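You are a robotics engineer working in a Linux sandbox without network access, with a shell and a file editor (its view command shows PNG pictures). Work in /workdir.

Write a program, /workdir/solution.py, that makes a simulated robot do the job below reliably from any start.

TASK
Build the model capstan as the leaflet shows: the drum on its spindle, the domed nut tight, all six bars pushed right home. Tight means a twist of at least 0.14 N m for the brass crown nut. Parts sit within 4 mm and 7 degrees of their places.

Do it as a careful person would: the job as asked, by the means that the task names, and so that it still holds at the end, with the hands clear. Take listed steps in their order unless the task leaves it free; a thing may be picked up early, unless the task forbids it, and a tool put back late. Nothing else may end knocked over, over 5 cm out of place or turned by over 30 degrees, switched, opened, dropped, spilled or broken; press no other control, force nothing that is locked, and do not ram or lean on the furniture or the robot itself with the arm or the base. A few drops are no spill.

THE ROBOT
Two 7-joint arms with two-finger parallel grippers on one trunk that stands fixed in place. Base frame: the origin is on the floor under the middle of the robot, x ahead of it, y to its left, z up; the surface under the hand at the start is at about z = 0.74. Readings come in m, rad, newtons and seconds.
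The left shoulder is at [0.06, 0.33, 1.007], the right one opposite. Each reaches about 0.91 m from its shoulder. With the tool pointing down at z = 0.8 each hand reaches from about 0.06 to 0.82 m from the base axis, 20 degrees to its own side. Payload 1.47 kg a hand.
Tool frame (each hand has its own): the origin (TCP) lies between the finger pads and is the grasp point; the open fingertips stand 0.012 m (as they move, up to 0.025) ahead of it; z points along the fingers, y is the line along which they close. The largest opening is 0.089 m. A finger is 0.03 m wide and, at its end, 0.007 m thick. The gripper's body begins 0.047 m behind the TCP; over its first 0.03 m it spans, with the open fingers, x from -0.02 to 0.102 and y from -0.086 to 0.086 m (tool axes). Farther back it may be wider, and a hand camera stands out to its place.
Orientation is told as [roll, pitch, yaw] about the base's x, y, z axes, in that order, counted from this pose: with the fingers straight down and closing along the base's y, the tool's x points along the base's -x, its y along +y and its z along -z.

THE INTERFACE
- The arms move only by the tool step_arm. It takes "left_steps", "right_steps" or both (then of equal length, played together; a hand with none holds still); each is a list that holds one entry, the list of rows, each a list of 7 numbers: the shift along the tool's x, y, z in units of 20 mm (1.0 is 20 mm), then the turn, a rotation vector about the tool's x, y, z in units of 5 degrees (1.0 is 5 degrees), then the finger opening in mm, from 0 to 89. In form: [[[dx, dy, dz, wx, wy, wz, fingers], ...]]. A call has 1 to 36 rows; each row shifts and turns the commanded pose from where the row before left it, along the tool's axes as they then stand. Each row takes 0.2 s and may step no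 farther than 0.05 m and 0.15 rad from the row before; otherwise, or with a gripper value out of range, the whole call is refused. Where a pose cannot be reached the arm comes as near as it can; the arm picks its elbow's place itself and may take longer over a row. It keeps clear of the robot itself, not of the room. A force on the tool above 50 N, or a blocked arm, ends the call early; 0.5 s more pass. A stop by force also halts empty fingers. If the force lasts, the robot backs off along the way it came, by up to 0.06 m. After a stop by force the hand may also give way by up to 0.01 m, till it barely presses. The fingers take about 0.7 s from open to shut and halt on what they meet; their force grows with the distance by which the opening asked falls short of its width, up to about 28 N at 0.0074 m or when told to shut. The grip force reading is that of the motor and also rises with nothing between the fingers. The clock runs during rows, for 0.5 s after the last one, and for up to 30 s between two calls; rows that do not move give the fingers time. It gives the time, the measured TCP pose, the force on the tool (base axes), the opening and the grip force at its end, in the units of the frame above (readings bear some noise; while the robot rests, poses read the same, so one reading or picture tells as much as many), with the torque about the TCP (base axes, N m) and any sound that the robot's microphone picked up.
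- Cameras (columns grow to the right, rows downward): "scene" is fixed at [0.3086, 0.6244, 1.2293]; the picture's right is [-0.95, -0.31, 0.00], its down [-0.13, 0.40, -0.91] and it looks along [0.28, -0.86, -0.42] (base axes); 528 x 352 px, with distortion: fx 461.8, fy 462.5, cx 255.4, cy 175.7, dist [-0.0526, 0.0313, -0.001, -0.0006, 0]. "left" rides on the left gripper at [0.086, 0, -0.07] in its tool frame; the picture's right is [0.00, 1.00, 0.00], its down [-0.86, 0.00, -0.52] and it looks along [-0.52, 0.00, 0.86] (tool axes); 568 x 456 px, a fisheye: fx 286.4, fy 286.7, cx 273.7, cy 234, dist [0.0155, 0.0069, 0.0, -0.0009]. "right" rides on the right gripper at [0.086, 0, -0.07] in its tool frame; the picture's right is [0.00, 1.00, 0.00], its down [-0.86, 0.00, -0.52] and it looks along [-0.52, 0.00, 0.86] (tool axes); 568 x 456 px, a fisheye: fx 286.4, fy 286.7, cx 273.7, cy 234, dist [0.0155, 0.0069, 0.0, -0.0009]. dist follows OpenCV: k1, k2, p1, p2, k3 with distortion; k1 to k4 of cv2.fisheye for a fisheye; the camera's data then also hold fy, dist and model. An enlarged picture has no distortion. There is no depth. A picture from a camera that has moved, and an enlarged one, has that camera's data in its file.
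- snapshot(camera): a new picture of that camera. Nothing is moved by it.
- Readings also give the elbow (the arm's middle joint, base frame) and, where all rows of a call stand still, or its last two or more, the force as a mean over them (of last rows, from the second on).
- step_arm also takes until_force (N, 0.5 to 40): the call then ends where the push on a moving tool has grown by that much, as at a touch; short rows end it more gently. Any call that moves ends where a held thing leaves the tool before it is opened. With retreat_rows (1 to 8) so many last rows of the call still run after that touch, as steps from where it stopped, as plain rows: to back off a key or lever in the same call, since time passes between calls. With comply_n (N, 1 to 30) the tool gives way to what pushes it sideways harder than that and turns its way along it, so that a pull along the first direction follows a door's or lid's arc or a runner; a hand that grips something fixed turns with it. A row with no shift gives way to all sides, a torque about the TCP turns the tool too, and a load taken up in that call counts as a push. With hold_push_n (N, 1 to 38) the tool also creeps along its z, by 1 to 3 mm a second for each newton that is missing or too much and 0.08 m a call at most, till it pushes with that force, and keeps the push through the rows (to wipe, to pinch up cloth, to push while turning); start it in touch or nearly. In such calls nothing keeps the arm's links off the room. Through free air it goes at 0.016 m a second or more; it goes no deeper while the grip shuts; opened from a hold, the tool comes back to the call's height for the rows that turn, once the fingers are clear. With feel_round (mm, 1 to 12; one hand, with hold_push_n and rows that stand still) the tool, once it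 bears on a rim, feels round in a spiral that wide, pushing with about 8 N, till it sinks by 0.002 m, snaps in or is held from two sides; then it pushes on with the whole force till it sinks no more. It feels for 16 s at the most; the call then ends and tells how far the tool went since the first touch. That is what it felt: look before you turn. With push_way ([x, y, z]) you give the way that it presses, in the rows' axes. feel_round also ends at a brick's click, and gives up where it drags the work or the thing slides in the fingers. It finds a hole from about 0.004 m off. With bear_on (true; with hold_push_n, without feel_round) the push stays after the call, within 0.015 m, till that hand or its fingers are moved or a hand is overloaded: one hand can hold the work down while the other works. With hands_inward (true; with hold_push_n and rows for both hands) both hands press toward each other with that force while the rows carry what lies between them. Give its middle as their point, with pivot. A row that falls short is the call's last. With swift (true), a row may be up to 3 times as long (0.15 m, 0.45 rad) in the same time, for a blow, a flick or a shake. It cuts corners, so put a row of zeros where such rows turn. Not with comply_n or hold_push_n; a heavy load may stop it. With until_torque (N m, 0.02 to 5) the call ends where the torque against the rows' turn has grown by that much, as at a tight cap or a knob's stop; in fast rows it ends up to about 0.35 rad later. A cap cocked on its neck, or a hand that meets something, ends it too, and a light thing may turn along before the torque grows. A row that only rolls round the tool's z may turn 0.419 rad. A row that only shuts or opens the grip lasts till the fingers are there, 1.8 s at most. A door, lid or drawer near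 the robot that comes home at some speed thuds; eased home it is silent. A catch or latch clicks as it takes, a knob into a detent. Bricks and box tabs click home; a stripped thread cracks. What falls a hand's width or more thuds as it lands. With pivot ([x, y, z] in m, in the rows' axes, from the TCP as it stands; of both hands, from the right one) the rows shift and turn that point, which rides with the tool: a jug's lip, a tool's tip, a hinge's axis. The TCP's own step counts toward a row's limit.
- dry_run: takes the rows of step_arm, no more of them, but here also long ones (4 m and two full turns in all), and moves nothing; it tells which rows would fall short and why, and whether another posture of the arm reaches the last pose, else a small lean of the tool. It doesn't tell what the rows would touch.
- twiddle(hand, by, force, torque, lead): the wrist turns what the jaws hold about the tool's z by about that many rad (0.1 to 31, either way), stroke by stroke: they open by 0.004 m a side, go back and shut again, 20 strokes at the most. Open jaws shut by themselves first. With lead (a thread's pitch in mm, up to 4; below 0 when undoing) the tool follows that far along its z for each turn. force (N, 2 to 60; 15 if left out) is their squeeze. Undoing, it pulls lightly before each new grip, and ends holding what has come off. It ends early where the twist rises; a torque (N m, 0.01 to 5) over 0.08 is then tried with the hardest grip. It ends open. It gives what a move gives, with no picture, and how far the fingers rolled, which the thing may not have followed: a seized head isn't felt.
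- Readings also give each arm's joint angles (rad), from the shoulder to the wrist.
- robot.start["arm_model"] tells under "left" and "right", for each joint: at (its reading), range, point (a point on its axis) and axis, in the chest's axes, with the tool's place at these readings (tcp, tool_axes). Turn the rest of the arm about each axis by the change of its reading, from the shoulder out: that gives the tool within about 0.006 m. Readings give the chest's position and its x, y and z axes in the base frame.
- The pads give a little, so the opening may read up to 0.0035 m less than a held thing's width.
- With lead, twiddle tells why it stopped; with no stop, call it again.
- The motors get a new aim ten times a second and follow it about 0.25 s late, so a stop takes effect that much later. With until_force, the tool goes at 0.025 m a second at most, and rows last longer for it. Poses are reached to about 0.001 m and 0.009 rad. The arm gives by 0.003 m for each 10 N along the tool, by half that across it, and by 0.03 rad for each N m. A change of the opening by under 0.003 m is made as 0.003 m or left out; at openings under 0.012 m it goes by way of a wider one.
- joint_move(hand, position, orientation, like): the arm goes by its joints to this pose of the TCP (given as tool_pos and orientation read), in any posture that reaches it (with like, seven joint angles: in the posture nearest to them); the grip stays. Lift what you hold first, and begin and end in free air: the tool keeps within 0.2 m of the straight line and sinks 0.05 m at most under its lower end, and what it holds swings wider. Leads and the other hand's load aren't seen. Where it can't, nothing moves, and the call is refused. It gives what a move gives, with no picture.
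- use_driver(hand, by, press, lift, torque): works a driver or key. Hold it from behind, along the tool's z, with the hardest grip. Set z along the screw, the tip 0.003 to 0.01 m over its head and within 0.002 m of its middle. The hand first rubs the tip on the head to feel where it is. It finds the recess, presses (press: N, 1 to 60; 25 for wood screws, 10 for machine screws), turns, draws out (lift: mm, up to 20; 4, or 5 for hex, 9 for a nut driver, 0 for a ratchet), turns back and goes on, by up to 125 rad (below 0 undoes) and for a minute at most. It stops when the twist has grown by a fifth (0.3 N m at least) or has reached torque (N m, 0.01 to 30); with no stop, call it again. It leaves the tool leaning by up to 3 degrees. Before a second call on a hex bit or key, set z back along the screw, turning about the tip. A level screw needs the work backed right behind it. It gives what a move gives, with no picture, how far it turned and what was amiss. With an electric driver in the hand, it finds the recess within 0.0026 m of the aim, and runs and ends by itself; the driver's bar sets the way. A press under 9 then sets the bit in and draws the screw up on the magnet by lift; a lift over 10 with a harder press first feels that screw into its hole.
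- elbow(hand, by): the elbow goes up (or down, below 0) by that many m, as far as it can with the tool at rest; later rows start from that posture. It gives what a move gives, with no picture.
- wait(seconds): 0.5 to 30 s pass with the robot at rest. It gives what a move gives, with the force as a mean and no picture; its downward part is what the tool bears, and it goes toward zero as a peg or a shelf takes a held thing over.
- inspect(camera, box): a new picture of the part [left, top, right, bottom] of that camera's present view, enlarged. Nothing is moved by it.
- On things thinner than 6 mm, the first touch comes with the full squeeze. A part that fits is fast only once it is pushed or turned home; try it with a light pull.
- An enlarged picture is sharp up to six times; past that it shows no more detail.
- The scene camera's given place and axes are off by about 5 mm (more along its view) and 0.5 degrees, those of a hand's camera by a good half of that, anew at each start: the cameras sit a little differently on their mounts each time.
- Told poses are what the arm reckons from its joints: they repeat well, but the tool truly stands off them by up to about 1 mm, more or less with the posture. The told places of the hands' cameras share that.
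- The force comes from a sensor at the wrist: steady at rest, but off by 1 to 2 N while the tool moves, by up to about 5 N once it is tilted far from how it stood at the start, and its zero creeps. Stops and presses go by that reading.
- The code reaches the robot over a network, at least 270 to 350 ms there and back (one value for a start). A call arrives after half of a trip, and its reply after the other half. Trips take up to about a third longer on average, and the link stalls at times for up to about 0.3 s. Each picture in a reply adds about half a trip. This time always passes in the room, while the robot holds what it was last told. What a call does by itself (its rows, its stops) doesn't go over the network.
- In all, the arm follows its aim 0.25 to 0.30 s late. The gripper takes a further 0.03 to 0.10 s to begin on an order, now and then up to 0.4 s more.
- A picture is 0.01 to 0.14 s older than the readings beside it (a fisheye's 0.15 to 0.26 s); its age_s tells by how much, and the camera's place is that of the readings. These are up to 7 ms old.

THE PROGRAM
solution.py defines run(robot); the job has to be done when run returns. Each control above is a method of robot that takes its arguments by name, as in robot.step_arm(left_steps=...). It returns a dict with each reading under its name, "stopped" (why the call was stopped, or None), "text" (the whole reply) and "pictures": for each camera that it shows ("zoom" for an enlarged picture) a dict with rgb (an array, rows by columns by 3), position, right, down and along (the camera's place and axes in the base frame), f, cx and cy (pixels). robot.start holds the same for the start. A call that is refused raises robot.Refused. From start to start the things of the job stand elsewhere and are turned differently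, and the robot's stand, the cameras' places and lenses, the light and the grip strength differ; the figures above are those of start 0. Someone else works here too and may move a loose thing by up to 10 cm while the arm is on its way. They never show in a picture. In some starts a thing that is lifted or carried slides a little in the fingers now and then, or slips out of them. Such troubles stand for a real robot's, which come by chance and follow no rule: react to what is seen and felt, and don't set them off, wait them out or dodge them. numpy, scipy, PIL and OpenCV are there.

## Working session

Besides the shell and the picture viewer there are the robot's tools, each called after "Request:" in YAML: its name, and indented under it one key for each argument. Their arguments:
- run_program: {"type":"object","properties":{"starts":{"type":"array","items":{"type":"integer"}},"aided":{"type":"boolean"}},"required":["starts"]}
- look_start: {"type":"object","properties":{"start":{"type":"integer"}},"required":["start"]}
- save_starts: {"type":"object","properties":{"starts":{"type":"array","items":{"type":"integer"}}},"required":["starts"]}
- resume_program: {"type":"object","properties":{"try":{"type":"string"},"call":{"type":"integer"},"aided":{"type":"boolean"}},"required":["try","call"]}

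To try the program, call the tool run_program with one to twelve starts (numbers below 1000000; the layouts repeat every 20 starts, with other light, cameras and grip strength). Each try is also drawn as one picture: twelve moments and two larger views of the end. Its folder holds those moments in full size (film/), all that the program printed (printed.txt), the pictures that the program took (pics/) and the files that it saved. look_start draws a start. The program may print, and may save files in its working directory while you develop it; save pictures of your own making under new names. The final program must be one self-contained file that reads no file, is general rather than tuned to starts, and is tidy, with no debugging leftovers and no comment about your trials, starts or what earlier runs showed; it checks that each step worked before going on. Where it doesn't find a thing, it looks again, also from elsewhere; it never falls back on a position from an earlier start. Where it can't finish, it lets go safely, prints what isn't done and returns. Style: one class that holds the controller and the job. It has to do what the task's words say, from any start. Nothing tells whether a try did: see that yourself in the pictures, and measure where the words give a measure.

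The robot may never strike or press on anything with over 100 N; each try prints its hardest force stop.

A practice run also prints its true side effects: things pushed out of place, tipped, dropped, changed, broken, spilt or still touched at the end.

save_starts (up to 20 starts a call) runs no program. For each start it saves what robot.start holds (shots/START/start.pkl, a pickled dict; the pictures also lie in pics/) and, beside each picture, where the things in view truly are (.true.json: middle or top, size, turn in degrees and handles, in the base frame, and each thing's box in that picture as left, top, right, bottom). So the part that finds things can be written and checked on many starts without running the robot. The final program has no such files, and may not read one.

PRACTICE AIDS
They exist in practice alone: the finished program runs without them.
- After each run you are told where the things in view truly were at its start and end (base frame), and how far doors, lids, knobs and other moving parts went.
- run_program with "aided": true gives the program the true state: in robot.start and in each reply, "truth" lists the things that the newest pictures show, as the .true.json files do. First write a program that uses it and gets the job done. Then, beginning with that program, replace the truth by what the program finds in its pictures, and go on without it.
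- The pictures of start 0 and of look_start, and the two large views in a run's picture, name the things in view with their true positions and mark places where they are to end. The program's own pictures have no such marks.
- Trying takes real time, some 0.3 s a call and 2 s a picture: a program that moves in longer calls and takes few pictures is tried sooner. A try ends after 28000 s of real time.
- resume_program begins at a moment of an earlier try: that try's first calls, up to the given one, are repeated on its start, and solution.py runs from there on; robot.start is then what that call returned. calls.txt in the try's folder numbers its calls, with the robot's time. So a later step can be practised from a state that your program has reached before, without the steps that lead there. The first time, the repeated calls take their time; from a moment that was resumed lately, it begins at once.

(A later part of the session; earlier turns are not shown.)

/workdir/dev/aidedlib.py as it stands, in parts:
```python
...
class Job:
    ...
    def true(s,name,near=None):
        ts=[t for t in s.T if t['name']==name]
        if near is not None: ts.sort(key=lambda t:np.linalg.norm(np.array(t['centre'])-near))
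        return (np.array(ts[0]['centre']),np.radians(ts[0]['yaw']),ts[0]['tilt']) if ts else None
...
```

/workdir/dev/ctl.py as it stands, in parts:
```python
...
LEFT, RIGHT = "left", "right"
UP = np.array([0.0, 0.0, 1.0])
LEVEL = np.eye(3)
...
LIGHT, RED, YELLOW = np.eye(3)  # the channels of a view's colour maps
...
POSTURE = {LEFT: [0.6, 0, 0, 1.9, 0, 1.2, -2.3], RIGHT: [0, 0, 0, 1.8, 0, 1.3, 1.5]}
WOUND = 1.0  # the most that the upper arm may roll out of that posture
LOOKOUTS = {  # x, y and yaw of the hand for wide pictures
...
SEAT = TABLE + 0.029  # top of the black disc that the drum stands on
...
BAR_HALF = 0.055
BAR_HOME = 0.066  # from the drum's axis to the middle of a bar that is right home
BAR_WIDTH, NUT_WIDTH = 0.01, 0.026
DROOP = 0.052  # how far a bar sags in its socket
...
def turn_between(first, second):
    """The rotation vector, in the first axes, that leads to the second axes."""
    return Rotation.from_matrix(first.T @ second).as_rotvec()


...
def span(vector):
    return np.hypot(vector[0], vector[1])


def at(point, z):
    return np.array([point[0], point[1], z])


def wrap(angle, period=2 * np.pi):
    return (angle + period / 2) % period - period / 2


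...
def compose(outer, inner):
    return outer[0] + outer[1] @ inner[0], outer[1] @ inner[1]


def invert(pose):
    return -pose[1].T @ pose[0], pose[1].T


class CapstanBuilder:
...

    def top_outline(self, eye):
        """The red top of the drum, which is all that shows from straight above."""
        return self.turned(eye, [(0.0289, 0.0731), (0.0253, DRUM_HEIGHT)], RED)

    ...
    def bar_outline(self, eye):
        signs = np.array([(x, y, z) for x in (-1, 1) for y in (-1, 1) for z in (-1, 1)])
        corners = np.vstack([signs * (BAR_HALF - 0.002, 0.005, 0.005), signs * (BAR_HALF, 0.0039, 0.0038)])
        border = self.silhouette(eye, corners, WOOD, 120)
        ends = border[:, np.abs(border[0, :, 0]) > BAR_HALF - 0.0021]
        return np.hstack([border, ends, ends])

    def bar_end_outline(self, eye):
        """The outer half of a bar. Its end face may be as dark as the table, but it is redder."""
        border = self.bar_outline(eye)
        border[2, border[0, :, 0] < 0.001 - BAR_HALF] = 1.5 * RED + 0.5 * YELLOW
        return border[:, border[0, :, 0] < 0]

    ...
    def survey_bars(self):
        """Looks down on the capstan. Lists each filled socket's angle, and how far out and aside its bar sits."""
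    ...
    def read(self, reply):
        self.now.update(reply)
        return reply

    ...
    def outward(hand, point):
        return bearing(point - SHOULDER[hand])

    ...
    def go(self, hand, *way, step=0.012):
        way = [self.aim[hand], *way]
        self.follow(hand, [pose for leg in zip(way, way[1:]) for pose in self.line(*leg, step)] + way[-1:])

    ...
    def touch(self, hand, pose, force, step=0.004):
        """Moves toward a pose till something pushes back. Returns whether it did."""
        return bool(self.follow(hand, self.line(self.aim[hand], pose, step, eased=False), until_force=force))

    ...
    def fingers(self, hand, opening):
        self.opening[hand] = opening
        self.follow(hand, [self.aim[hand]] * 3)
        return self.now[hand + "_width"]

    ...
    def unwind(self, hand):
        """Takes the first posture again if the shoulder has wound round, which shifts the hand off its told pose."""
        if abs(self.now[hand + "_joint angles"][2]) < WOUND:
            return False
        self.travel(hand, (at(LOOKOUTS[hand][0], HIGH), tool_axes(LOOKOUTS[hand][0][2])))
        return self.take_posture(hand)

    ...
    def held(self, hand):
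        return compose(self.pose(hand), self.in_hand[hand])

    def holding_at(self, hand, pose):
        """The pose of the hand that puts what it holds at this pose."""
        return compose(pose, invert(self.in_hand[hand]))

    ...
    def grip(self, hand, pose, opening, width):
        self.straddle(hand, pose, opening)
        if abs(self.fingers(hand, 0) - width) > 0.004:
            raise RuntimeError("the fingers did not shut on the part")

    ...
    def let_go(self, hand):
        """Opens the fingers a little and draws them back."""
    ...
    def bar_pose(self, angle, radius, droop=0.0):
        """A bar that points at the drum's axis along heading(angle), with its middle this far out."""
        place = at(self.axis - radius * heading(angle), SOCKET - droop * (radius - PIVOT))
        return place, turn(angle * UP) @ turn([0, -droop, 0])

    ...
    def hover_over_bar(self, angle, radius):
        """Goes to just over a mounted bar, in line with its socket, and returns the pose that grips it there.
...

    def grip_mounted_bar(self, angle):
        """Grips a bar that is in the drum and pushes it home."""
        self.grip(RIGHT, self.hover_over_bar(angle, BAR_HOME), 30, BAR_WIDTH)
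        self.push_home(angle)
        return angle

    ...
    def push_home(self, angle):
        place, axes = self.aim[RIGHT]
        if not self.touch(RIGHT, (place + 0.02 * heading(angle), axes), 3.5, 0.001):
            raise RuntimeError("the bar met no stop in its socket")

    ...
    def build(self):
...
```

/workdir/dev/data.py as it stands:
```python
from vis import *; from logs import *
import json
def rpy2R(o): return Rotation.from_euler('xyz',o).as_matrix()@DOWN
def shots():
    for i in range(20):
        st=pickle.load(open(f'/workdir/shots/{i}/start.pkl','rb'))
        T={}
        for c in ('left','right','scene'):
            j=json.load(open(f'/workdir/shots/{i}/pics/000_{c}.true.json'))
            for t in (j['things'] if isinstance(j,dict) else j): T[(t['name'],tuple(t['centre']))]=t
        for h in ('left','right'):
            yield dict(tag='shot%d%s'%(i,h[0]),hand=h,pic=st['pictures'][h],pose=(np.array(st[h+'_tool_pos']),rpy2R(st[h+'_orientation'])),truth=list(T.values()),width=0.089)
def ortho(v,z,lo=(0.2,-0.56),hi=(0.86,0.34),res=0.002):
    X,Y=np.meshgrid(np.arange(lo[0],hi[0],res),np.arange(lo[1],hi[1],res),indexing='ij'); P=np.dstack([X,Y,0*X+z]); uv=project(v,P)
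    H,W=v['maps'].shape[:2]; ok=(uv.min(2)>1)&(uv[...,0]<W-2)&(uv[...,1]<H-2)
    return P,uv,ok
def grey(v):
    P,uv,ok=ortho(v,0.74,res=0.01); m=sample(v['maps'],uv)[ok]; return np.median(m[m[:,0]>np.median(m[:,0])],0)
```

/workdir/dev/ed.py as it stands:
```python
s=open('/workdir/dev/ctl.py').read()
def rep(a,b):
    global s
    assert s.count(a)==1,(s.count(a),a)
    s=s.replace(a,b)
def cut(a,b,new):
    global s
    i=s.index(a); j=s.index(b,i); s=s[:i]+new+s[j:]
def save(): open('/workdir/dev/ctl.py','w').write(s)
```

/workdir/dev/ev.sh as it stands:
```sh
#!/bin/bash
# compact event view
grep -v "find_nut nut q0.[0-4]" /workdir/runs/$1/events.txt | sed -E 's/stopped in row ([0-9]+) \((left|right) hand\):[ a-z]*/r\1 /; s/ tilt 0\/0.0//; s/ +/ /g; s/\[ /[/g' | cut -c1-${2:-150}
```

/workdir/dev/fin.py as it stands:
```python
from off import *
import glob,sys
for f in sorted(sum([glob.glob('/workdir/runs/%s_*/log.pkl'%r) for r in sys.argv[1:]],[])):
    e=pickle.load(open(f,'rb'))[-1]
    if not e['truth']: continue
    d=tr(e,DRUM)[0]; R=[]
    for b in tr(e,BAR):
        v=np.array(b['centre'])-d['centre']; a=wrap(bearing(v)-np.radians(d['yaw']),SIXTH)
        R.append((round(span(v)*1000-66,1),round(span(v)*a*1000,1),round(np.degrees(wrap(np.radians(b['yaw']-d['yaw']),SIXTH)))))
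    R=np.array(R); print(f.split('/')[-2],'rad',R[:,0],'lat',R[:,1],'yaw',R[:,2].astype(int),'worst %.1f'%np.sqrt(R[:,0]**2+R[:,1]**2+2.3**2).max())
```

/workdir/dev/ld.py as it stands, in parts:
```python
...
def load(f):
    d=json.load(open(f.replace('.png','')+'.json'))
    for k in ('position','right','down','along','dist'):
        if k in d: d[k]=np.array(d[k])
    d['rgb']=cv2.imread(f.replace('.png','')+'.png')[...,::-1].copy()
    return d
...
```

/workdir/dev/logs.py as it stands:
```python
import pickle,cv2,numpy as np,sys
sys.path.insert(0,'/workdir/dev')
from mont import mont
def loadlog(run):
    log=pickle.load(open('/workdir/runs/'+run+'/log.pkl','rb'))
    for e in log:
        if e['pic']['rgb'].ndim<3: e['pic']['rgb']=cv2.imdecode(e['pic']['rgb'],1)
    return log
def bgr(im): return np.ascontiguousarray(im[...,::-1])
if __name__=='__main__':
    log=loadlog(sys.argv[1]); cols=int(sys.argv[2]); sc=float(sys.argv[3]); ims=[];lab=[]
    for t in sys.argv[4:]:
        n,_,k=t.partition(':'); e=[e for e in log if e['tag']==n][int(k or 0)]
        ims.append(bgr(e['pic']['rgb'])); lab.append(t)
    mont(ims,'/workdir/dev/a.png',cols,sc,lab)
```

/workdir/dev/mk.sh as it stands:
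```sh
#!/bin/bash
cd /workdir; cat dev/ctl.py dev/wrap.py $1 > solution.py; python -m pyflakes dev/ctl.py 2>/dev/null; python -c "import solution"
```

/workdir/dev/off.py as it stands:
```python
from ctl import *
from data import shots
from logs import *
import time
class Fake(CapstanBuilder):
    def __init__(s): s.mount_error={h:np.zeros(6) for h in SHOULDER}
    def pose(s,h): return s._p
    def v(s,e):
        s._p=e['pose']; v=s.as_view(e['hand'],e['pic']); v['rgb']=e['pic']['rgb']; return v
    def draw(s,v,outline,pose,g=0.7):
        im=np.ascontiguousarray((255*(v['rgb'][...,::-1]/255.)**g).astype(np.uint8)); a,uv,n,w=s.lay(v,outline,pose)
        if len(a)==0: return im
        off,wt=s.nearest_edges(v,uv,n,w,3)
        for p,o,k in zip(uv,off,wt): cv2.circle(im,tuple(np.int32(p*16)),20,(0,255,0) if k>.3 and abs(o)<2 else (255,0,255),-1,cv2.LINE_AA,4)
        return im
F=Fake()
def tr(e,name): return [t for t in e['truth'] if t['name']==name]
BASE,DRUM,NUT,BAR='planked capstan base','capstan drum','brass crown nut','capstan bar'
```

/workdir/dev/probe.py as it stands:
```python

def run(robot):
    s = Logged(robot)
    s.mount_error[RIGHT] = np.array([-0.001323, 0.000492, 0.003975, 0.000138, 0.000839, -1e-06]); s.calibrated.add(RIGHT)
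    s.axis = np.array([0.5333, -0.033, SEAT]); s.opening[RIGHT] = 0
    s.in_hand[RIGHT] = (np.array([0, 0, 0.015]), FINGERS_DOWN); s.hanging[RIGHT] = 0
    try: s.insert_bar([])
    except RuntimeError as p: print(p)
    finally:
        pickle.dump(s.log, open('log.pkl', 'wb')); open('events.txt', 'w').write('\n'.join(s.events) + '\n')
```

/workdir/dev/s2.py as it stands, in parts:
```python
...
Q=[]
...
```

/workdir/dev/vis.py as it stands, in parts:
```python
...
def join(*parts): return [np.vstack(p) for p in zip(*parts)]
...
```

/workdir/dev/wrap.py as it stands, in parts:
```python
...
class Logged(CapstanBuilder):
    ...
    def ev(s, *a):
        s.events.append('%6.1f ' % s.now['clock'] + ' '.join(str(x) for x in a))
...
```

```bash
cd /workdir/dev; cat >> s2.py <<'E'
    print([(r[:3],np.round(r[7],1).tolist(),np.round(r[5],2).tolist()) for r in R if r[7] and max(r[7])>2.2])
    o=np.array([r[7] for r in R if r[2]==6]); print('six',o.mean().round(2),o.std().round(2))
E
python s2.py 019 020 025 027 | tail -2; cp ctl.py /tmp/ctl_bak.py; sed -i 's/= 1.5 \* RED + 0.5 \* YELLOW/= WOOD/' ctl.py; python s2.py 019 020 025 027 | tail -4;  cp /tmp/ctl_bak.py ctl.py
```

```text
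[(('019_start19', 100, 6), [0.6, 3.0, 1.3, 0.7, 0.5, 0.4], [0.84, 0.82, 0.98, 0.96, 1.0, 0.82]), (('019_start19', 102, 6), [0.5, 3.0, 1.0, 1.0, 0.3, 0.7], [0.85, 0.83, 0.96, 1.0, 1.0, 0.82]), (('020_start123', 138, 6), [1.9, 1.5, 2.3, 2.3, 2.1, 1.9], [0.97, 0.96, 0.93, 0.98, 0.98, 1.0]), (('020_start123', 176, 6), [1.5, 1.6, 2.3, 2.2, 2.4, 1.4], [0.96, 0.97, 0.98, 0.97, 0.98, 1.0]), (('025_start133', 90, 6), [0.6, 3.3, 1.2, 1.1, 0.7, 0.1], [1.0, 0.77, 0.87, 0.98, 0.87, 0.93]), (('025_start133', 92, 6), [1.3, 3.7, 1.5, 0.7, 0.9, 0.1], [1.0, 0.78, 0.87, 0.98, 0.84, 0.91]), (('025_start134', 82, 6), [0.3, -0.4, 0.3, 2.8, 1.2, 0.9], [0.95, 0.89, 0.96, 0.75, 1.0, 0.97]), (('025_start136', 76, 6), [0.2, 0.5, 2.5, 1.4, 0.3, -0.3], [0.95, 0.94, 0.96, 0.99, 0.95, 1.0]), (('025_start139', 79, 6), [1.5, 2.4, 1.1, 1.3, 1.0, 0.4], [0.91, 0.78, 0.95, 0.95, 1.0, 0.87]), (('025_start139', 81, 6), [0.9, 3.3, 1.8, 1.6, 0.0, -0.5], [0.94, 0.82, 0.91, 0.96, 1.0, 0.89])]
six 0.81 0.72
on [0.69 0.7  0.71 0.72 0.73 0.73 0.74 0.76 0.77 0.78 0.78 0.78] [0.81 0.88 0.97] off [0.25 0.25 0.25 0.26 0.26 0.26 0.26 0.26 0.27 0.27 0.27 0.28]
out err 0.4 0.62 [-1.7 -1.3 -1.3  3.3  3.5  4.5]
[(('019_start19', 100, 6), [0.3, 3.0, 1.0, 0.4, 0.2, 0.1], [0.84, 0.78, 0.98, 0.97, 1.0, 0.81]), (('019_start19', 102, 6), [0.2, 3.0, 0.7, 0.7, -0.0, 0.4], [0.85, 0.79, 0.97, 1.0, 1.0, 0.83]), (('025_start133', 82, 5), [0.7, 4.5, 0.3, -0.1, -0.2], [0.87, 0.91, 0.94, 1.0, 0.88]), (('025_start133', 90, 6), [0.2, 3.3, 0.9, 0.8, 1.3, -0.2], [1.0, 0.77, 0.87, 0.99, 0.99, 0.92]), (('025_start133', 92, 6), [0.9, 3.5, 1.1, 0.4, 1.7, -0.1], [1.0, 0.78, 0.87, 1.0, 1.0, 0.91]), (('025_start139', 79, 6), [1.2, 2.4, 0.5, 0.5, 0.8, 0.2], [0.91, 0.79, 0.97, 0.97, 1.0, 0.86]), (('025_start139', 81, 6), [0.4, 3.3, 1.2, 0.9, -0.2, -0.8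], [0.94, 0.79, 0.93, 0.98, 1.0, 0.87])]
six 0.51 0.72
```

```bash
cd /workdir/dev; cat > s5.py <<'E'
from s2 import *
ims=[]
for r,i in (('019_start19',100),('025_start133',90),('025_start133',82),('025_start139',81),('025_start134',82),('025_start136',76)):
    log=loadlog(r); e=log[i]; F.planks=0; F.mount_error['right']=e['error']; F.axis=at(log[i-1]['fits'][-1][2][0],SEAT); v=F.v(e); F.zoom=lambda *a:v; Q.clear(); F.survey_bars()
    im=None
    for p,q,_ in list(Q):
        im=F.draw(v,F.bar_end_outline,p,0.7 if im is None else 1); v['rgb']=im[...,::-1]
    ims.append(im)
cv2.imwrite('a.png',np.vstack([np.hstack(ims[:3]),np.hstack(ims[3:])]))
E
python s5.py
```

```text
(no output)
```

View /workdir/dev/a.png

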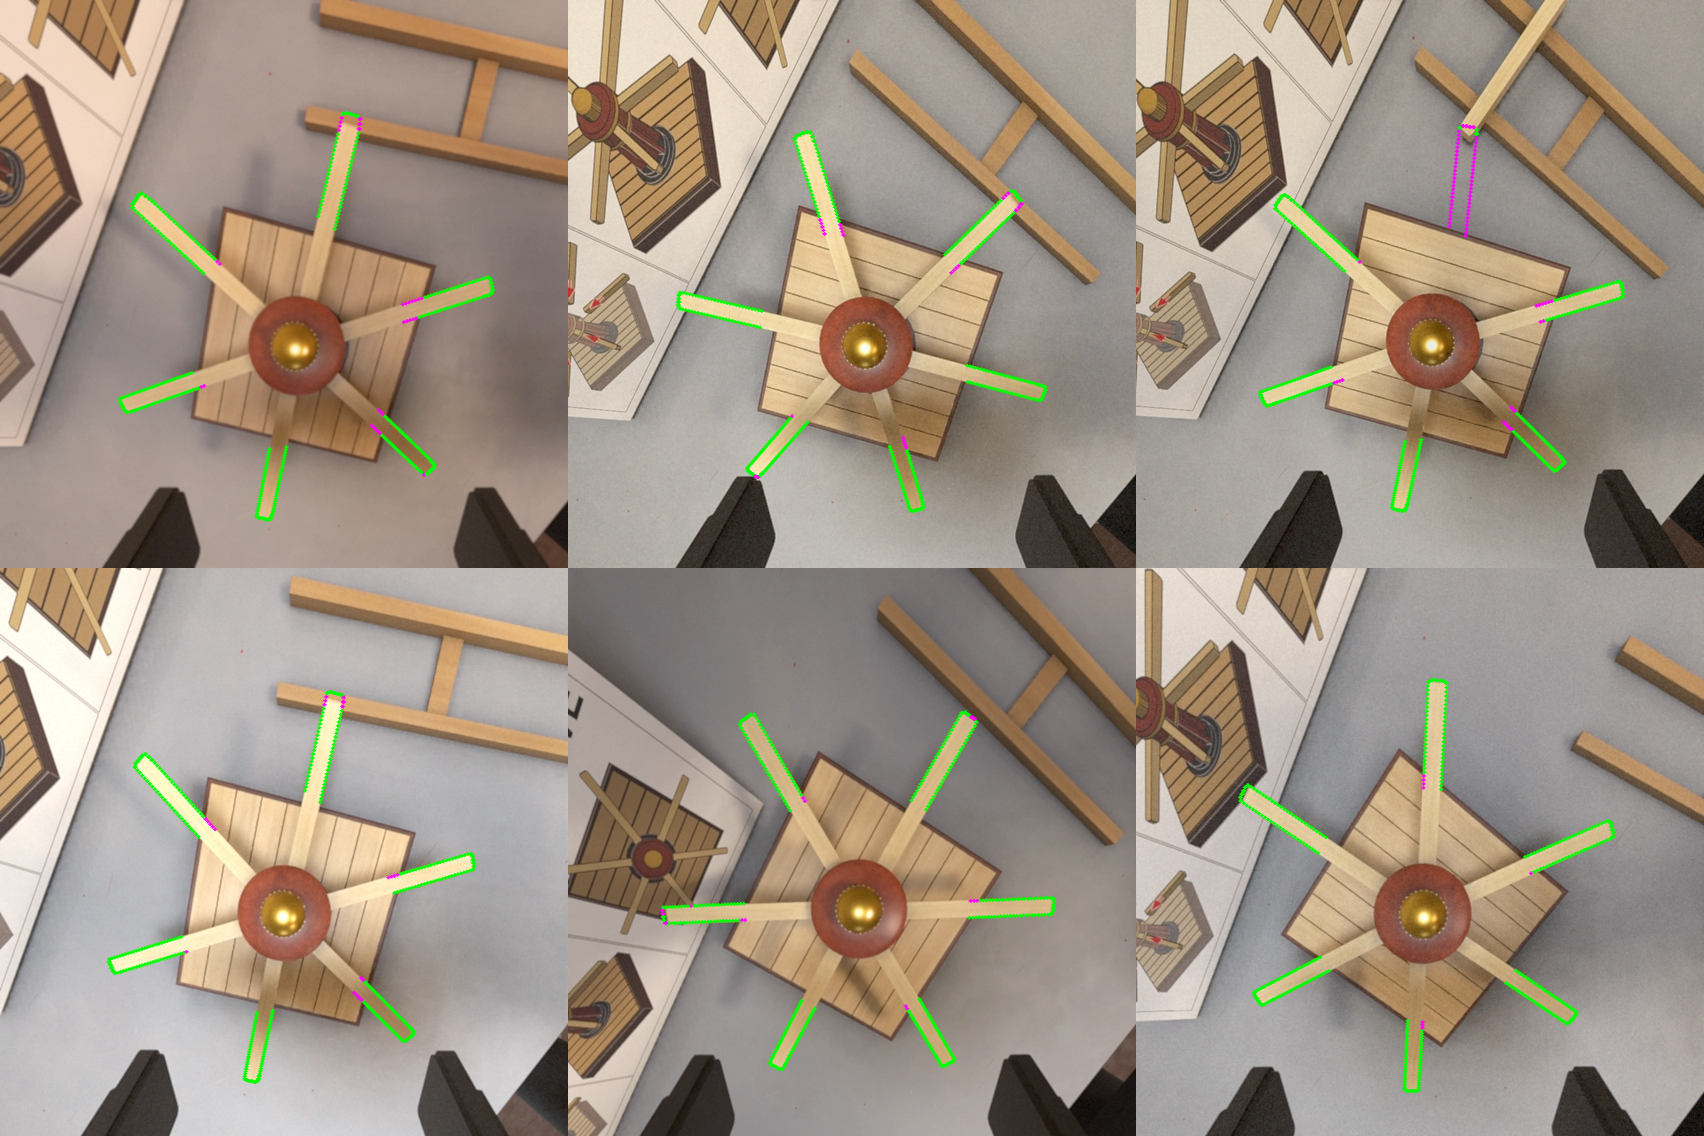

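```bash
cd /workdir/dev; python - <<'E'
from ed import *
rep('''    def grip_mounted_bar(self, angle):''','''    def press_end(self, angle):
        """Pushes a bar home by its end, with shut fingers, which leaves it free to find its way."""
        pose = self.hover_over_bar(angle, BAR_HOME + BAR_HALF + 0.03)
        self.fingers(RIGHT, 0)
        if self.touch(RIGHT, pose, 6):
            raise RuntimeError("the fingers met something on their way in")
        self.push_home(angle)
        self.go(RIGHT, pose)

    def grip_mounted_bar(self, angle):''')
save()
import pickle
L=pickle.load(open('/workdir/runs/025_start138/log.pkl','rb')); e=L[-1]['error']
ax=[x for x in L if x['fits'] and x['fits'][-1][0]=='top_outline'][-1]['fits'][-1][2][0]
open('/workdir/dev/probe.py','w').write('''
def run(robot):
    s = Logged(robot)
    s.mount_error[RIGHT] = np.array(%s); s.calibrated.add(RIGHT)
    s.axis = np.array(%s); s.planks = np.radians(131)
    try:
        for k in range(2):
            bars = s.survey_bars()
            a = max(bars, key=lambda b: b[1])[0]
            s.press_end(a); s.let_go(RIGHT)
        s.survey_bars()
    except RuntimeError as p: print(p)
    finally:
        pickle.dump(s.log, open('log.pkl', 'wb')); open('events.txt', 'w').write('\\n'.join(s.events) + '\\n')
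''' % (e.round(6).tolist(),ax.round(4).tolist()))
E
cd ..; dev/mk.sh dev/probe.py
```

```text
(no output)
```

Request:
resume_program:
  try: "025_start138"
  call: 289
  aided: true

```text
start 138: the program ran to its end; ended at 822 s after 25 calls; force stops 0; side effects: none; picture: runs/029_start138/film.png
truly, at the start (base frame, m): planked capstan base middle [0.55, -0.005, 0.798], turned 131.0 degrees; capstan drum middle [0.497, 0.207, 0.778], turned -108.0 degrees; capstan bar middle [0.45, -0.228, 0.757], turned -108.0 degrees; capstan bar middle [0.489, -0.242, 0.757], turned -113.0 degrees; capstan bar middle [0.529, -0.257, 0.757], turned -109.0 degrees; capstan bar middle [0.568, -0.271, 0.757], turned -107.0 degrees; capstan bar middle [0.608, -0.286, 0.757], turned -112.0 degrees; capstan bar middle [0.647, -0.3, 0.757], turned -110.0 degrees; brass crown nut middle [0.381, 0.064, 0.748], turned 153.0 degrees; bar rest middle [0.548, -0.264, 0.746], turned -110.0 degrees; orange funnel middle [0.458, 0.31, 0.761], turned -90.0 degrees; brass thumb nut middle [0.523, 0.31, 0.748], turned 90.0 degrees; brass thumb nut middle [0.585, 0.31, 0.748], turned 90.0 degrees; capstan leaflet middle [0.806, 0.079, 0.873], turned -89.0 degrees; ballast bar middle [0.453, 0.385, 0.748], turned -93.0 degrees; ballast bar middle [0.503, 0.385, 0.748], turned -87.0 degrees
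truly, at the end (base frame, m): planked capstan base middle [0.55, -0.006, 0.798], turned 131.0 degrees; capstan drum middle [0.551, -0.006, 0.807], turned -80.0 degrees; capstan bar middle [0.614, -0.027, 0.83], turned -18.0 degrees; capstan bar middle [0.6, 0.038, 0.83], turned 42.0 degrees; capstan bar middle [0.497, -0.048, 0.83], turned -143.0 degrees; capstan bar middle [0.488, 0.017, 0.83], turned 160.0 degrees; capstan bar middle [0.537, 0.059, 0.83], turned 102.0 degrees; capstan bar middle [0.522, -0.08, 0.77], turned 177.0 degrees; brass crown nut middle [0.55, -0.006, 0.854], turned 97.0 degrees; towing winch middle [0.391, 0.385, 0.753], turned -96.0 degrees; orange funnel middle [0.458, 0.31, 0.761], turned -90.0 degrees; ballast bar middle [0.453, 0.385, 0.748], turned -93.0 degrees; ballast bar middle [0.503, 0.385, 0.748], turned -87.0 degrees; brass thumb nut middle [0.523, 0.31, 0.748], turned 90.0 degrees; capstan leaflet middle [0.806, 0.079, 0.873], turned -89.0 degrees; blue rudder servo middle [0.558, 0.385, 0.754], turned -80.0 degrees
```

```bash
cd /workdir; r=$(ls runs | tail -1); echo $r; dev/ev.sh $r 170; cd dev; python fin.py ${r:0:3}
```

```text
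029_start138
 767.3 #2 sight_base top q1.00 [0.5507 -0.0066 0.7693] err [0.9 -0.2 -0. ] 
 767.3 BARS 7:3.0/1.9 127:1.9/-2.1 -173:1.7/-2.4 -113:0.8/-2.3 -53:0.5/-0.6 J 0.178 planks 131 derr 0.2 perr 0.0
 783.0 > touch r17 [0.4448, -0.0949, 0.8397] [-0.1, -0.8, -0.5]
 783.0 pushed 12.9
 794.1 #4 sight_base top q1.00 [0.551 -0.0064 0.7693] err [0.4 0.2 -0.2] 
 794.1 #5 survey_bars bar_end q0.88 [0.6017 0.0386 0.8297] err [0.5 -1.7 0.4] tilt 3/3.0 
 794.1 BARS 6:2.2/1.4 126:2.2/-2.7 -174:1.7/-2.9 -114:0.9/-2.9 -54:0.7/-1.3 J 0.089 planks 131 derr -0.9 perr 0.0
 809.8 > touch r17 [0.4441, -0.0938, 0.8396] [1.0, -0.3, -1.2]
 809.8 pushed 12.7
 821.0 #6 sight_base top q1.00 [0.5511 -0.0067 0.7694] err [0.7 0.4 -0.2] 
 821.0 #7 survey_bars bar_end q0.89 [0.6158 -0.0286 0.8297] err [2.2 -0.4 1. ] tilt 3/3.0 
 821.0 #7 survey_bars bar_end q0.78 [0.6021 0.0381 0.8297] err [1. -1.7 0.6] tilt 3/3.0 
 821.0 BARS 6:1.9/1.2 126:2.3/-2.8 -174:1.8/-2.8 -114:1.0/-2.9 -54:0.6/-1.2 J 0.021 planks 131 derr -1.0 perr 0.0
029_start138 rad [ 0.4 -0.1  2.4  1.1  0.5 13.5] lat [ 1.8  2.2 -2.5 -0.1  2.5 39.7] yaw [ 2  2 -3  0  2 17] worst 42.0
```

```bash
cd /workdir; dev/ev.sh 025_start138 170 | sed -n '64,92p'; cd dev; python - <<'E'
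from ed import *
rep('''        """The outer half of a bar. Its end face may be as dark as the table, but it is redder."""
        border = self.bar_outline(eye)
        border[2, border[0, :, 0] < 0.001 - BAR_HALF] = 1.5 * RED + 0.5 * YELLOW
''','''        """The outer half of a bar. Where its end face shows, that is redder than the table, if not brighter."""
        border = self.bar_outline(eye)
        border[2, (border[0, :, 0] < 0.001 - BAR_HALF) & (border[0, :, 2] < 0)] = 1.5 * RED + 0.5 * YELLOW
''')
save()
p=open('probe.py').read()
i=p.index('        for k in range(2)'); j=p.index('    except Run')
p=p[:i]+'''        bars = s.survey_bars()
        a = min(bars, key=lambda b: abs(wrap(b[0] - s.outward(RIGHT, s.axis))))[0]
        s.grip(RIGHT, s.hover_over_bar(a, BAR_HOME), 30, BAR_WIDTH)
        s.in_hand[RIGHT] = compose(invert(s.pose(RIGHT)), s.bar_pose(a, BAR_HOME + 0.002, DROOP))
        def along(r, lift, side=0):
            p, A = s.bar_pose(a, r); return s.holding_at(RIGHT, (p + lift * UP + side * A[:, 1], A))
        for lift, side in ((0, 0), (0.001, 0), (-0.001, 0), (0, 0.001), (0, -0.001)):
            s.go(RIGHT, along(0.073, lift, side), step=0.002)
            s.ev('out', lift, side, s.now['right_force'])
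            s.touch(RIGHT, along(0.060, lift, side), 3.5, 0.001)
            s.ev('r', span(s.held(RIGHT)[0] - s.axis))
        s.let_go(RIGHT)
        s.survey_bars()
'''+p[j:]
open('probe.py','w').write(p)
E
cd ..; dev/mk.sh dev/probe.py
```

```text
 490.5 #52 sight_base capstan q0.81 [0.5497 -0.007 0.7693] err [0.3 -0.6 -0.3] 
 490.5 socket q0.79 err -0.0
 494.6 #53 sight_held bar q0.79 [0.5973 -0.1204 0.8344] err [1.4 0.2 -1.4] tilt 1/0.6 
 494.6 held [0.5 -0.2 12.8] slid [0.5 -0.2 -1. ] [-0. -0.3 0.1]
 504.6 > touch r16 [0.5754, -0.0677, 0.8471] [0.5, -0.3, -0.8]
 514.2 > touch r3 [0.5098, -0.06, 0.8472] [0.0, -0.3, -0.7]
 514.2 pushed 0.1
 523.1 #54 sight_base top q0.99 [0.5499 -0.0068 0.7691] err [-0.2 -0. -0.2] 
 523.1 BARS 20:0.5/0.5 -100:0.5/-1.6 -40:0.1/0.4 J -0.475 planks 131 derr 0.8 perr 0.2
 535.7 #58 close_up bar q0.93 [0.5683 -0.2717 0.7577] err [0.6 -0.5 -0.7] tilt 0/0.3 
 551.9 #59 sight_base capstan q0.83 [0.5499 -0.007 0.7692] err [0.4 -0.8 -0.2] 
 551.9 socket q0.78 err 0.0
 556.0 #60 sight_held bar q0.83 [0.5983 -0.1197 0.8346] err [0.7 -0. -1.6] tilt 1/0.3 
 556.0 held [0.9 -0.1 12.8] slid [0.8 -0.1 -1.5] [-0. -0.3 0. ]
 566.1 > touch r16 [0.5757, -0.0676, 0.8469] [0.8, -0.6, -0.5]
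 575.7 > touch r4 [0.5108, -0.0601, 0.8472] [-0.1, -0.4, -0.8]
 575.7 pushed 0.2
 584.4 #61 sight_base top q0.99 [0.5499 -0.007 0.7692] err [0. 0.1 -0.2] 
 584.4 BARS 22:0.8/1.6 -158:1.1/-2.2 -98:0.4/-2.2 -38:0.3/-0.2 J -0.714 planks 131 derr -0.0 perr 0.2
 596.7 #65 close_up bar q0.94 [0.5293 -0.2572 0.7576] err [0.1 -0.3 -0.6] tilt 0/0.3 
 612.6 #66 sight_base capstan q0.83 [0.5503 -0.0071 0.7692] err [0.6 -1.2 -0.2] 
 612.6 socket q0.79 err -0.2
 616.6 #67 sight_held bar q0.62 [0.6009 -0.1172 0.8361] err [-0.8 -0.3 -2.1] tilt 1/1.5 
 616.6 held [-0.6 -0.3 13. ] slid [-0.9 -0.3 -1.9] [0. 1.2 -0.2]
 626.1 > touch r14 [0.5795, -0.0701, 0.8465] [0.3, 0.3, -1.5]
 635.9 > touch r4 [0.5109, -0.0635, 0.8467] [0.9, 0.7, -1.5]
 635.9 pushed 0.9
 645.4 #68 sight_base top q1.00 [0.5504 -0.007 0.7692] err [0.3 -0.3 -0.1] 
 645.4 BARS 24:2.9/3.8 144:1.0/-3.0 -156:1.0/-2.6 -96:0.4/-0.6 -36:0.3/1.4 J -0.908 planks 131 derr 0.6 perr 0.2
```

Request:
resume_program:
  try: "025_start138"
  call: 289
  aided: true

```text
start 138: the program ran to its end; ended at 821 s after 27 calls; force stops 0; side effects: none; picture: runs/030_start138/film.png
truly, at the start (base frame, m): planked capstan base middle [0.55, -0.005, 0.798], turned 131.0 degrees; capstan drum middle [0.497, 0.207, 0.778], turned -108.0 degrees; capstan bar middle [0.45, -0.228, 0.757], turned -108.0 degrees; capstan bar middle [0.489, -0.242, 0.757], turned -113.0 degrees; capstan bar middle [0.529, -0.257, 0.757], turned -109.0 degrees; capstan bar middle [0.568, -0.271, 0.757], turned -107.0 degrees; capstan bar middle [0.608, -0.286, 0.757], turned -112.0 degrees; capstan bar middle [0.647, -0.3, 0.757], turned -110.0 degrees; brass crown nut middle [0.381, 0.064, 0.748], turned 153.0 degrees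; bar rest middle [0.548, -0.264, 0.746], turned -110.0 degrees; orange funnel middle [0.458, 0.31, 0.761], turned -90.0 degrees; brass thumb nut middle [0.523, 0.31, 0.748], turned 90.0 degrees; brass thumb nut middle [0.585, 0.31, 0.748], turned 90.0 degrees; capstan leaflet middle [0.806, 0.079, 0.873], turned -89.0 degrees; ballast bar middle [0.453, 0.385, 0.748], turned -93.0 degrees; ballast bar middle [0.503, 0.385, 0.748], turned -87.0 degrees
truly, at the end (base frame, m): planked capstan base middle [0.551, -0.006, 0.798], turned 131.0 degrees; capstan drum middle [0.551, -0.006, 0.807], turned -77.0 degrees; capstan bar middle [0.615, -0.025, 0.83], turned -15.0 degrees; capstan bar middle [0.598, 0.04, 0.83], turned 45.0 degrees; capstan bar middle [0.501, -0.05, 0.83], turned -140.0 degrees; capstan bar middle [0.487, 0.013, 0.83], turned 163.0 degrees; capstan bar middle [0.534, 0.058, 0.83], turned 105.0 degrees; capstan bar middle [0.514, -0.066, 0.77], turned -170.0 degrees; brass crown nut middle [0.551, -0.006, 0.854], turned 97.0 degrees; towing winch middle [0.391, 0.385, 0.753], turned -96.0 degrees; orange funnel middle [0.458, 0.31, 0.761], turned -90.0 degrees; ballast bar middle [0.453, 0.385, 0.748], turned -93.0 degrees; ballast bar middle [0.503, 0.385, 0.748], turned -87.0 degrees; brass thumb nut middle [0.523, 0.31, 0.748], turned 90.0 degrees; capstan leaflet middle [0.806, 0.079, 0.873], turned -89.0 degrees; blue rudder servo middle [0.558, 0.385, 0.754], turned -80.0 degrees
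```

```bash
cd /workdir; r=$(ls runs | tail -1); echo $r; dev/ev.sh $r 170; cd dev; python fin.py ${r:0:3}
```

```text
030_start138
 767.3 #2 sight_base top q1.00 [0.5507 -0.0062 0.7695] err [0.7 -0.4 -0.3] 
 767.3 BARS 7:3.0/1.9 127:1.3/-2.1 -173:1.3/-2.3 -113:0.8/-2.3 -53:0.4/-0.6 J 0.178 planks 131 derr 0.2 perr 0.0
 785.1 out 0 0 [1.0, 0.3, -1.1]
 788.5 > touch r13 [0.5038, -0.0466, 0.8463] [0.5, 0.0, -1.3]
 788.5 r 0.06457290553813329
 790.6 out 0.001 0 [1.3, 0.3, -2.4]
 793.8 > touch r12 [0.5036, -0.0462, 0.8479] [-0.4, -1.1, -1.7]
 793.8 r 0.06455095882079205
 795.9 out -0.001 0 [0.7, -0.2, -0.9]
 799.4 > touch r13 [0.5037, -0.0462, 0.8461] [0.4, -0.3, -1.0]
 799.4 r 0.06434607567691003
 801.4 out 0 0.001 [1.0, 0.0, -0.9]
 804.7 > touch r12 [0.5031, -0.0453, 0.8468] [0.5, -0.3, -1.0]
 804.7 r 0.06437404643019791
 806.7 out 0 -0.001 [1.0, 0.2, -1.0]
 809.9 > touch r12 [0.5042, -0.0466, 0.8466] [0.9, 0.4, -1.9]
 809.9 r 0.0642252968078136
 819.5 #4 sight_base top q1.00 [0.5512 -0.0067 0.7692] err [0.7 0.3 -0. ] 
 819.5 #5 survey_bars bar_end q0.87 [0.501 -0.0503 0.8298] err [0.2 0.2 0.3] tilt 3/3.0 
 819.5 BARS 9:0.5/1.3 129:1.1/-2.2 -171:1.1/-2.7 -111:0.6/-2.6 -51:0.2/-1.3 J 0.098 planks 131 derr -0.9 perr 0.0
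030_start138 rad [ 0.8 -0.2  0.6  0.8  0.2  4.5] lat [ 0.5  1.6 -1.9  0.5  2.2 18.9] yaw [ 2  2 -3  0  2 27] worst 19.6
```

```bash
cd /workdir/dev; python - <<'E'
from ed import *
cut('    def press_end(self, angle):','    def grip_mounted_bar','')
rep('''        """Grips a bar that is in the drum and pushes it home."""
        self.grip(RIGHT, self.hover_over_bar(angle, BAR_HOME), 30, BAR_WIDTH)
''','''        """Grips a bar in the drum and pushes it home. It is first eased back and lifted level, or it may jam."""
        self.grip(RIGHT, self.hover_over_bar(angle, BAR_HOME), 30, BAR_WIDTH)
        hold = compose(invert(self.bar_pose(angle, BAR_HOME, DROOP)), self.aim[RIGHT])
        self.go(RIGHT, compose(self.bar_pose(angle, BAR_HOME + 0.003), hold), step=0.002)
''')
rep('''WOUND = 1.0  # the most that the upper arm may roll out of that posture''','''WOUND = 0.5  # the most that the upper arm may roll out of that posture; thrice that with a full hand''')
rep('''[2]) < WOUND:''','''[2]) < WOUND * (3 if hand in self.in_hand else 1):''')
save()
E
python - <<'E'
from off import *
import glob,collections
D=collections.defaultdict(list)
for f in sorted(glob.glob('/workdir/runs/025_*/log.pkl')):
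    for e in pickle.load(open(f,'rb')):
        if e['tag']=='sight_base': D[e['hand'],e['fits'][0][0],e['width']>0.07].append(e['joints'][2])
for k,v in D.items(): print(k,len(v),np.percentile(v,[0,10,50,90,100]).round(2))
E
cd ..; for f in $(grep -l "slipped" runs/0[12]*/events.txt); do echo == $f; grep -B4 -A3 "slipped" $f | sed -E 's/ +/ /g' | cut -c1-330; done
```

```text
('left', 'disc_outline', False) 12 [-0.17 -0.1   0.1   0.21  0.25]
('right', 'capstan_outline', True) 78 [-0.4  -0.18  0.02  0.44  0.53]
('right', 'capstan_outline', False) 87 [-0.96 -0.76 -0.33  0.31  0.54]
('right', 'top_outline', True) 137 [-0.99 -0.75 -0.32  0.18  0.61]
== runs/018_start13/events.txt
 3.6 #6 find_drum drum q0.79 [0.6434 0.1865 0.7397] err [-1.1 3.4 0.3] tilt 0/0.0 
 18.4 #9 calibrate drum q0.68 [0.6427 0.1846 0.74 ] err [-0.3 1.6 -0. ] tilt 0/0.0 [-0.1 -0.7 0.3 -0. 2.5 -0. ]
 24.9 #10 close_up drum q0.74 [0.6431 0.1843 0.7399] err [-0.4 1.2 0.4] tilt 0/0.0 
 36.6 > go stopped in row 7 (left hand): the held thing left the tool; the commanded pose is now the measured one [0.643, 0.1845, 0.9334] [-0.4, -0.3, -0.1]
 36.6 PROBLEM the part slipped out of the fingers ['mount_drum', 'sight_base', 'travel', 'go', 'follow']
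 38.3 #12 find_base capstan q0.17 [ 0.7044 -0.0046 0.7688] err [-0.4 0.2 0.4] tilt 0/0.0 
 38.3 #12 find_base disc q0.96 [ 0.7049 -0.0053 0.7678] err [-0.2 -0.5 1.4] tilt 0/0.0 
 38.3 #13 drum_is_seated capstan q0.17 [ 0.7042 -0.0044 0.769 ] err [-0.3 0.5 0.2] tilt 0/0.0 
== runs/020_start120/events.txt
 3.9 #6 find_drum drum q0.65 [0.5487 0.1016 0.7416] err [ 3.7 -1.7 -1.6] tilt 0/0.0 
 17.9 #9 calibrate drum q0.74 [0.5519 0.1032 0.74 ] err [ 0.2 -0.8 0. ] tilt 0/0.0 [-1.8 0. 3. -0.9 -5.7 -0. ]
 23.5 #10 close_up drum q0.73 [0.5521 0.1029 0.74 ] err [ 0.4 -1. -0.2] tilt 0/0.0 
 37.8 > go heard: thud / stopped in row 14 (left hand): the held thing left the tool; the commanded pose is now the measured one [0.5056, 0.0963, 0.9444] [0.4, -0.3, 0.8]
 37.8 PROBLEM the part slipped out of the fingers ['mount_drum', 'sight_base', 'travel', 'go', 'follow']
 39.5 #12 find_base capstan q0.19 [ 0.5101 -0.053 0.7693] err [-0.1 -1. -0.3] tilt 0/0.0 
 39.5 #12 find_base disc q0.95 [ 0.51 -0.053 0.7692] err [-0. -1. -0.3] tilt 0/0.0 
 39.5 #13 drum_is_seated capstan q0.18 [ 0.5102 -0.0532 0.769 ] err [ 0. -1.2 0. ] tilt 0/0.0 
--
 486.5 #55 sight_base top q1.00 [ 0.5126 -0.05 0.7691] err [-0.4 -1.1 -0.2] tilt 0/0.0 
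 486.5 BARS [(20, 1.1), (-40, 1.1)] planks 87 derr 1.7 perr -0.1
 498.0 #59 close_up bar q0.91 [ 0.5959 -0.3073 0.7577] err [-0.5 -1. -0.7] tilt 0/0.2 
 512.0 > go heard: thud / stopped in row 15 (right hand): the held thing left the tool; the commanded pose is now the measured one [0.3411, 0.3599, 1.0009] [0.2, -0.1, 0.2]
 512.0 PROBLEM the part slipped out of the fingers ['mount_bars', 'insert_bar', 'sight_base', 'travel', 'go', 'follow']
 521.1 #60 sight_base top q1.00 [ 0.5125 -0.0505 0.769 ] err [-0. -0.7 -0. ] tilt 0/0.0 
 521.1 BARS [(20, 1.2), (-40, 1.1)] planks 87 derr 2.0 perr -0.1
 533.2 #64 close_up bar q0.98 [ 0.4829 -0.3071 0.7462] err [-0.6 -1.1 -1.2] tilt 0/0.5 
== runs/025_start127/events.txt
 3.7 #6 find_drum drum q0.80 [0.5136 0.1643 0.7418] err [ 6. 2.6 -1.7] tilt 0/0.0 
 17.1 #9 calibrate drum q0.67 [0.5195 0.1623 0.74 ] err [ 0.6 -0.5 0. ] tilt 0/0.0 [-5.6 -3. 1.8 0.2 -0.2 0.1]
 23.9 #10 close_up drum q0.81 [0.5191 0.162 0.7401] err [ 0.9 -0.8 -0.6] tilt 0/0.0 
 36.8 > go stopped in row 7 (left hand): the held thing left the tool; the commanded pose is now the measured one [0.5186, 0.1624, 0.9303] [-0.1, 0.3, 1.3]
 36.8 PROBLEM the part slipped out of the fingers ['mount_drum', 'sight_base', 'travel', 'go', 'follow'] [0.5186, 0.1624, 0.9303] [-0.004, -0.502, 0.203] [0.464, -0.105, -0.054, 2.416, -0.632, 0.49, -2.021] 
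 38.5 #12 find_base capstan q0.19 [ 0.5785 -0.0091 0.7696] err [ 1.2 -0.8 -1.3] tilt 0/0.0 
 38.5 #12 find_base disc q0.96 [ 0.5791 -0.0097 0.7685] err [ 1.3 -1.5 -0.2] tilt 0/0.0 
 38.5 #13 drum_is_seated capstan q0.19 [ 0.5786 -0.0091 0.7694] err [ 1.2 -0.8 -1.1] tilt 0/0.0 
--
 107.5 #29 find_nut nut q1.00 [ 0.4175 -0.0336 0.7387] err [-1.9 2.2 1.3] tilt 0/0.0 
 107.5 shine 1.18
 114.3 #30 close_up nut q0.84 [ 0.4191 -0.0348 0.7401] err [-0.9 0.2 -0.1] tilt 0/0.0 
 126.3 > go stopped in row 7 (right hand): the held thing left the tool; the commanded pose is now the measured one [0.34, 0.3595, 1.0003] [-0.1, -0.2, -0.1]
 126.3 PROBLEM the part slipped out of the fingers ['mount_nut', 'place_nut', 'sight_base', 'travel', 'go', 'follow'] [0.4195, -0.0346, 0.8871] [0.003, -0.003, 2.688] [0.079, 0.106, 0.62, 2.178, -0.079, 0.881, 1.199] 
 134.5 #31 sight_base capstan q0.84 [ 0.5778 -0.0077 0.7691] err [-0.5 1.1 -0.1] tilt 0/0.0 
 134.5 #32 nut_height dome q0.01 [ 0.5778 -0.0078 0.8375] err [ 34.6 -127.1 -98.2] tilt 0/0.0 
 134.5 #34 find_nut nut q0.90 [0.4441 0.0038 0.7395] err [-1.2 1.7 0.5] tilt 0/0.0 
```

```bash
cd /workdir/dev; cat > drop.py <<'E'

# ------------------------------------------------------------------ practice drops
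LIMIT = 14
class Dropper(Logged):
    cutting = False
    def travel(s, hand, pose):
        if hand in s.in_hand and sys._getframe(1).f_code.co_name == 'sight_base':
            w = s.now[hand + '_width']; name = 'capstan drum' if w > 0.04 else 'brass crown nut' if w > 0.018 else 'capstan bar'
            if DROPS.get(name, 0) > 0 and s.skip.setdefault(name, int(s.rng.integers(SKIP.get(name, 1)))) <= 0:
                DROPS[name] -= 1; s.cutting = name
            elif name in s.skip: s.skip[name] -= 1
        super().travel(hand, pose)
    def follow(s, hand, poses, **feel):
        if not s.cutting: return super().follow(hand, poses, **feel)
        name, s.cutting = s.cutting, False
        way = np.cumsum([np.linalg.norm(b[0] - a[0]) for a, b in zip([s.aim[hand]] + poses, poses)])
        k = max(3, int(np.searchsorted(way, way[-1] * s.rng.uniform(*WHERE))))
        first = max(0, k - 30)
        if first: super().follow(hand, poses[:first])
        rows = []; wide = 1000 * s.now[hand + '_width'] + 6
        for i, pose in enumerate((poses + poses[-1:] * 6)[first:k + 4]):
            shift, spin = compose(invert(s.aim[hand]), pose); s.aim[hand] = pose
            rows.append([*(shift / 0.02).tolist(), *(np.degrees(turn_between(LEVEL, spin)) / 5).tolist(), wide if i + first >= k - 1 else 0.0])
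        s.read(s.robot.step_arm(**{hand + '_steps': [rows]})); s.aim[hand] = s.pose(hand); where = s.held(hand)[0]; del s.in_hand[hand]
        s.read(s.robot.wait(seconds=3)); s.fingers(hand, 0)
        T = []
        for c in ('scene', hand):
            r = s.robot.snapshot(camera=c); T += [t for t in r.get('truth', []) if t['name'] == name and (name != 'capstan bar' or abs(t['centre'][2] - 0.757) > 0.0015 and abs(t['centre'][2] - 0.83) > 0.0015)]
        t = T[0] if T else None
        line = 'DROP %s from %s (%.3f off axis) -> %s' % (name, where.round(3), span(where - s.axis), t and (t['centre'], 'tilt', t['tilt'], 'moved %.3f axis %.3f' % (span(t['centre'] - where), span(t['centre'] - s.axis))))
        s.ev(line); print(line)
        if STOP and (not t or (t['tilt'] > 5 or t['centre'][2] > {'capstan drum': 0.78, 'brass crown nut': 0.75, 'capstan bar': 0.76}[name]) or DROPS[name] == 0 and sum(DROPS.values()) == 0): raise KeyboardInterrupt
        raise RuntimeError('dropped on purpose')
def run(robot):
    j = Dropper(robot); j.skip = {}; j.rng = np.random.default_rng(int(robot.start['pictures']['left']['rgb'].sum()) + SEED)
    try: j.build()
    except KeyboardInterrupt: print('dev limit')
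    finally:
        pickle.dump(j.log, open('log.pkl', 'wb')); open('events.txt', 'w').write('\n'.join(j.events) + '\n')
E
cat drop.py > probe.py; echo "DROPS={'capstan drum':4}; SKIP={}; WHERE=(0.05,1.0); STOP=True; SEED=0" >> probe.py; cd ..; dev/mk.sh dev/probe.py; python - <<'E'
import json;print(json.dumps(json.load(open('/workdir/shots/0/pics/000_scene.true.json')))[:900])
E
```

```text
{"time_s": 0.0, "things": [{"name": "planked capstan base", "centre": [0.51, -0.052, 0.798], "size": [0.17, 0.17, 0.116], "yaw": -93.0, "tilt": 0, "foot_top_z": [0.74, 0.856], "box": [214, 201, 327, 294]}, {"name": "capstan drum", "centre": [0.552, 0.104, 0.778], "size": [0.058, 0.058, 0.076], "yaw": -97.0, "tilt": 0, "foot_top_z": [0.74, 0.816], "box": [197, 257, 235, 317]}, {"name": "capstan bar", "centre": [0.554, -0.316, 0.757], "size": [0.11, 0.01, 0.01], "yaw": -77.0, "tilt": 0, "foot_top_z": [0.752, 0.762], "box": [283, 173, 289, 197]}, {"name": "capstan bar", "centre": [0.595, -0.308, 0.757], "size": [0.11, 0.01, 0.01], "yaw": -82.0, "tilt": 0, "foot_top_z": [0.752, 0.762], "box": [262, 172, 273, 196]}, {"name": "capstan bar", "centre": [0.636, -0.3, 0.757], "size": [0.11, 0.01, 0.01], "yaw": -78.0, "tilt": 0, "foot_top_z": [0.752, 0.762], "box": [245, 171, 255, 195]}, {"name": "
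```

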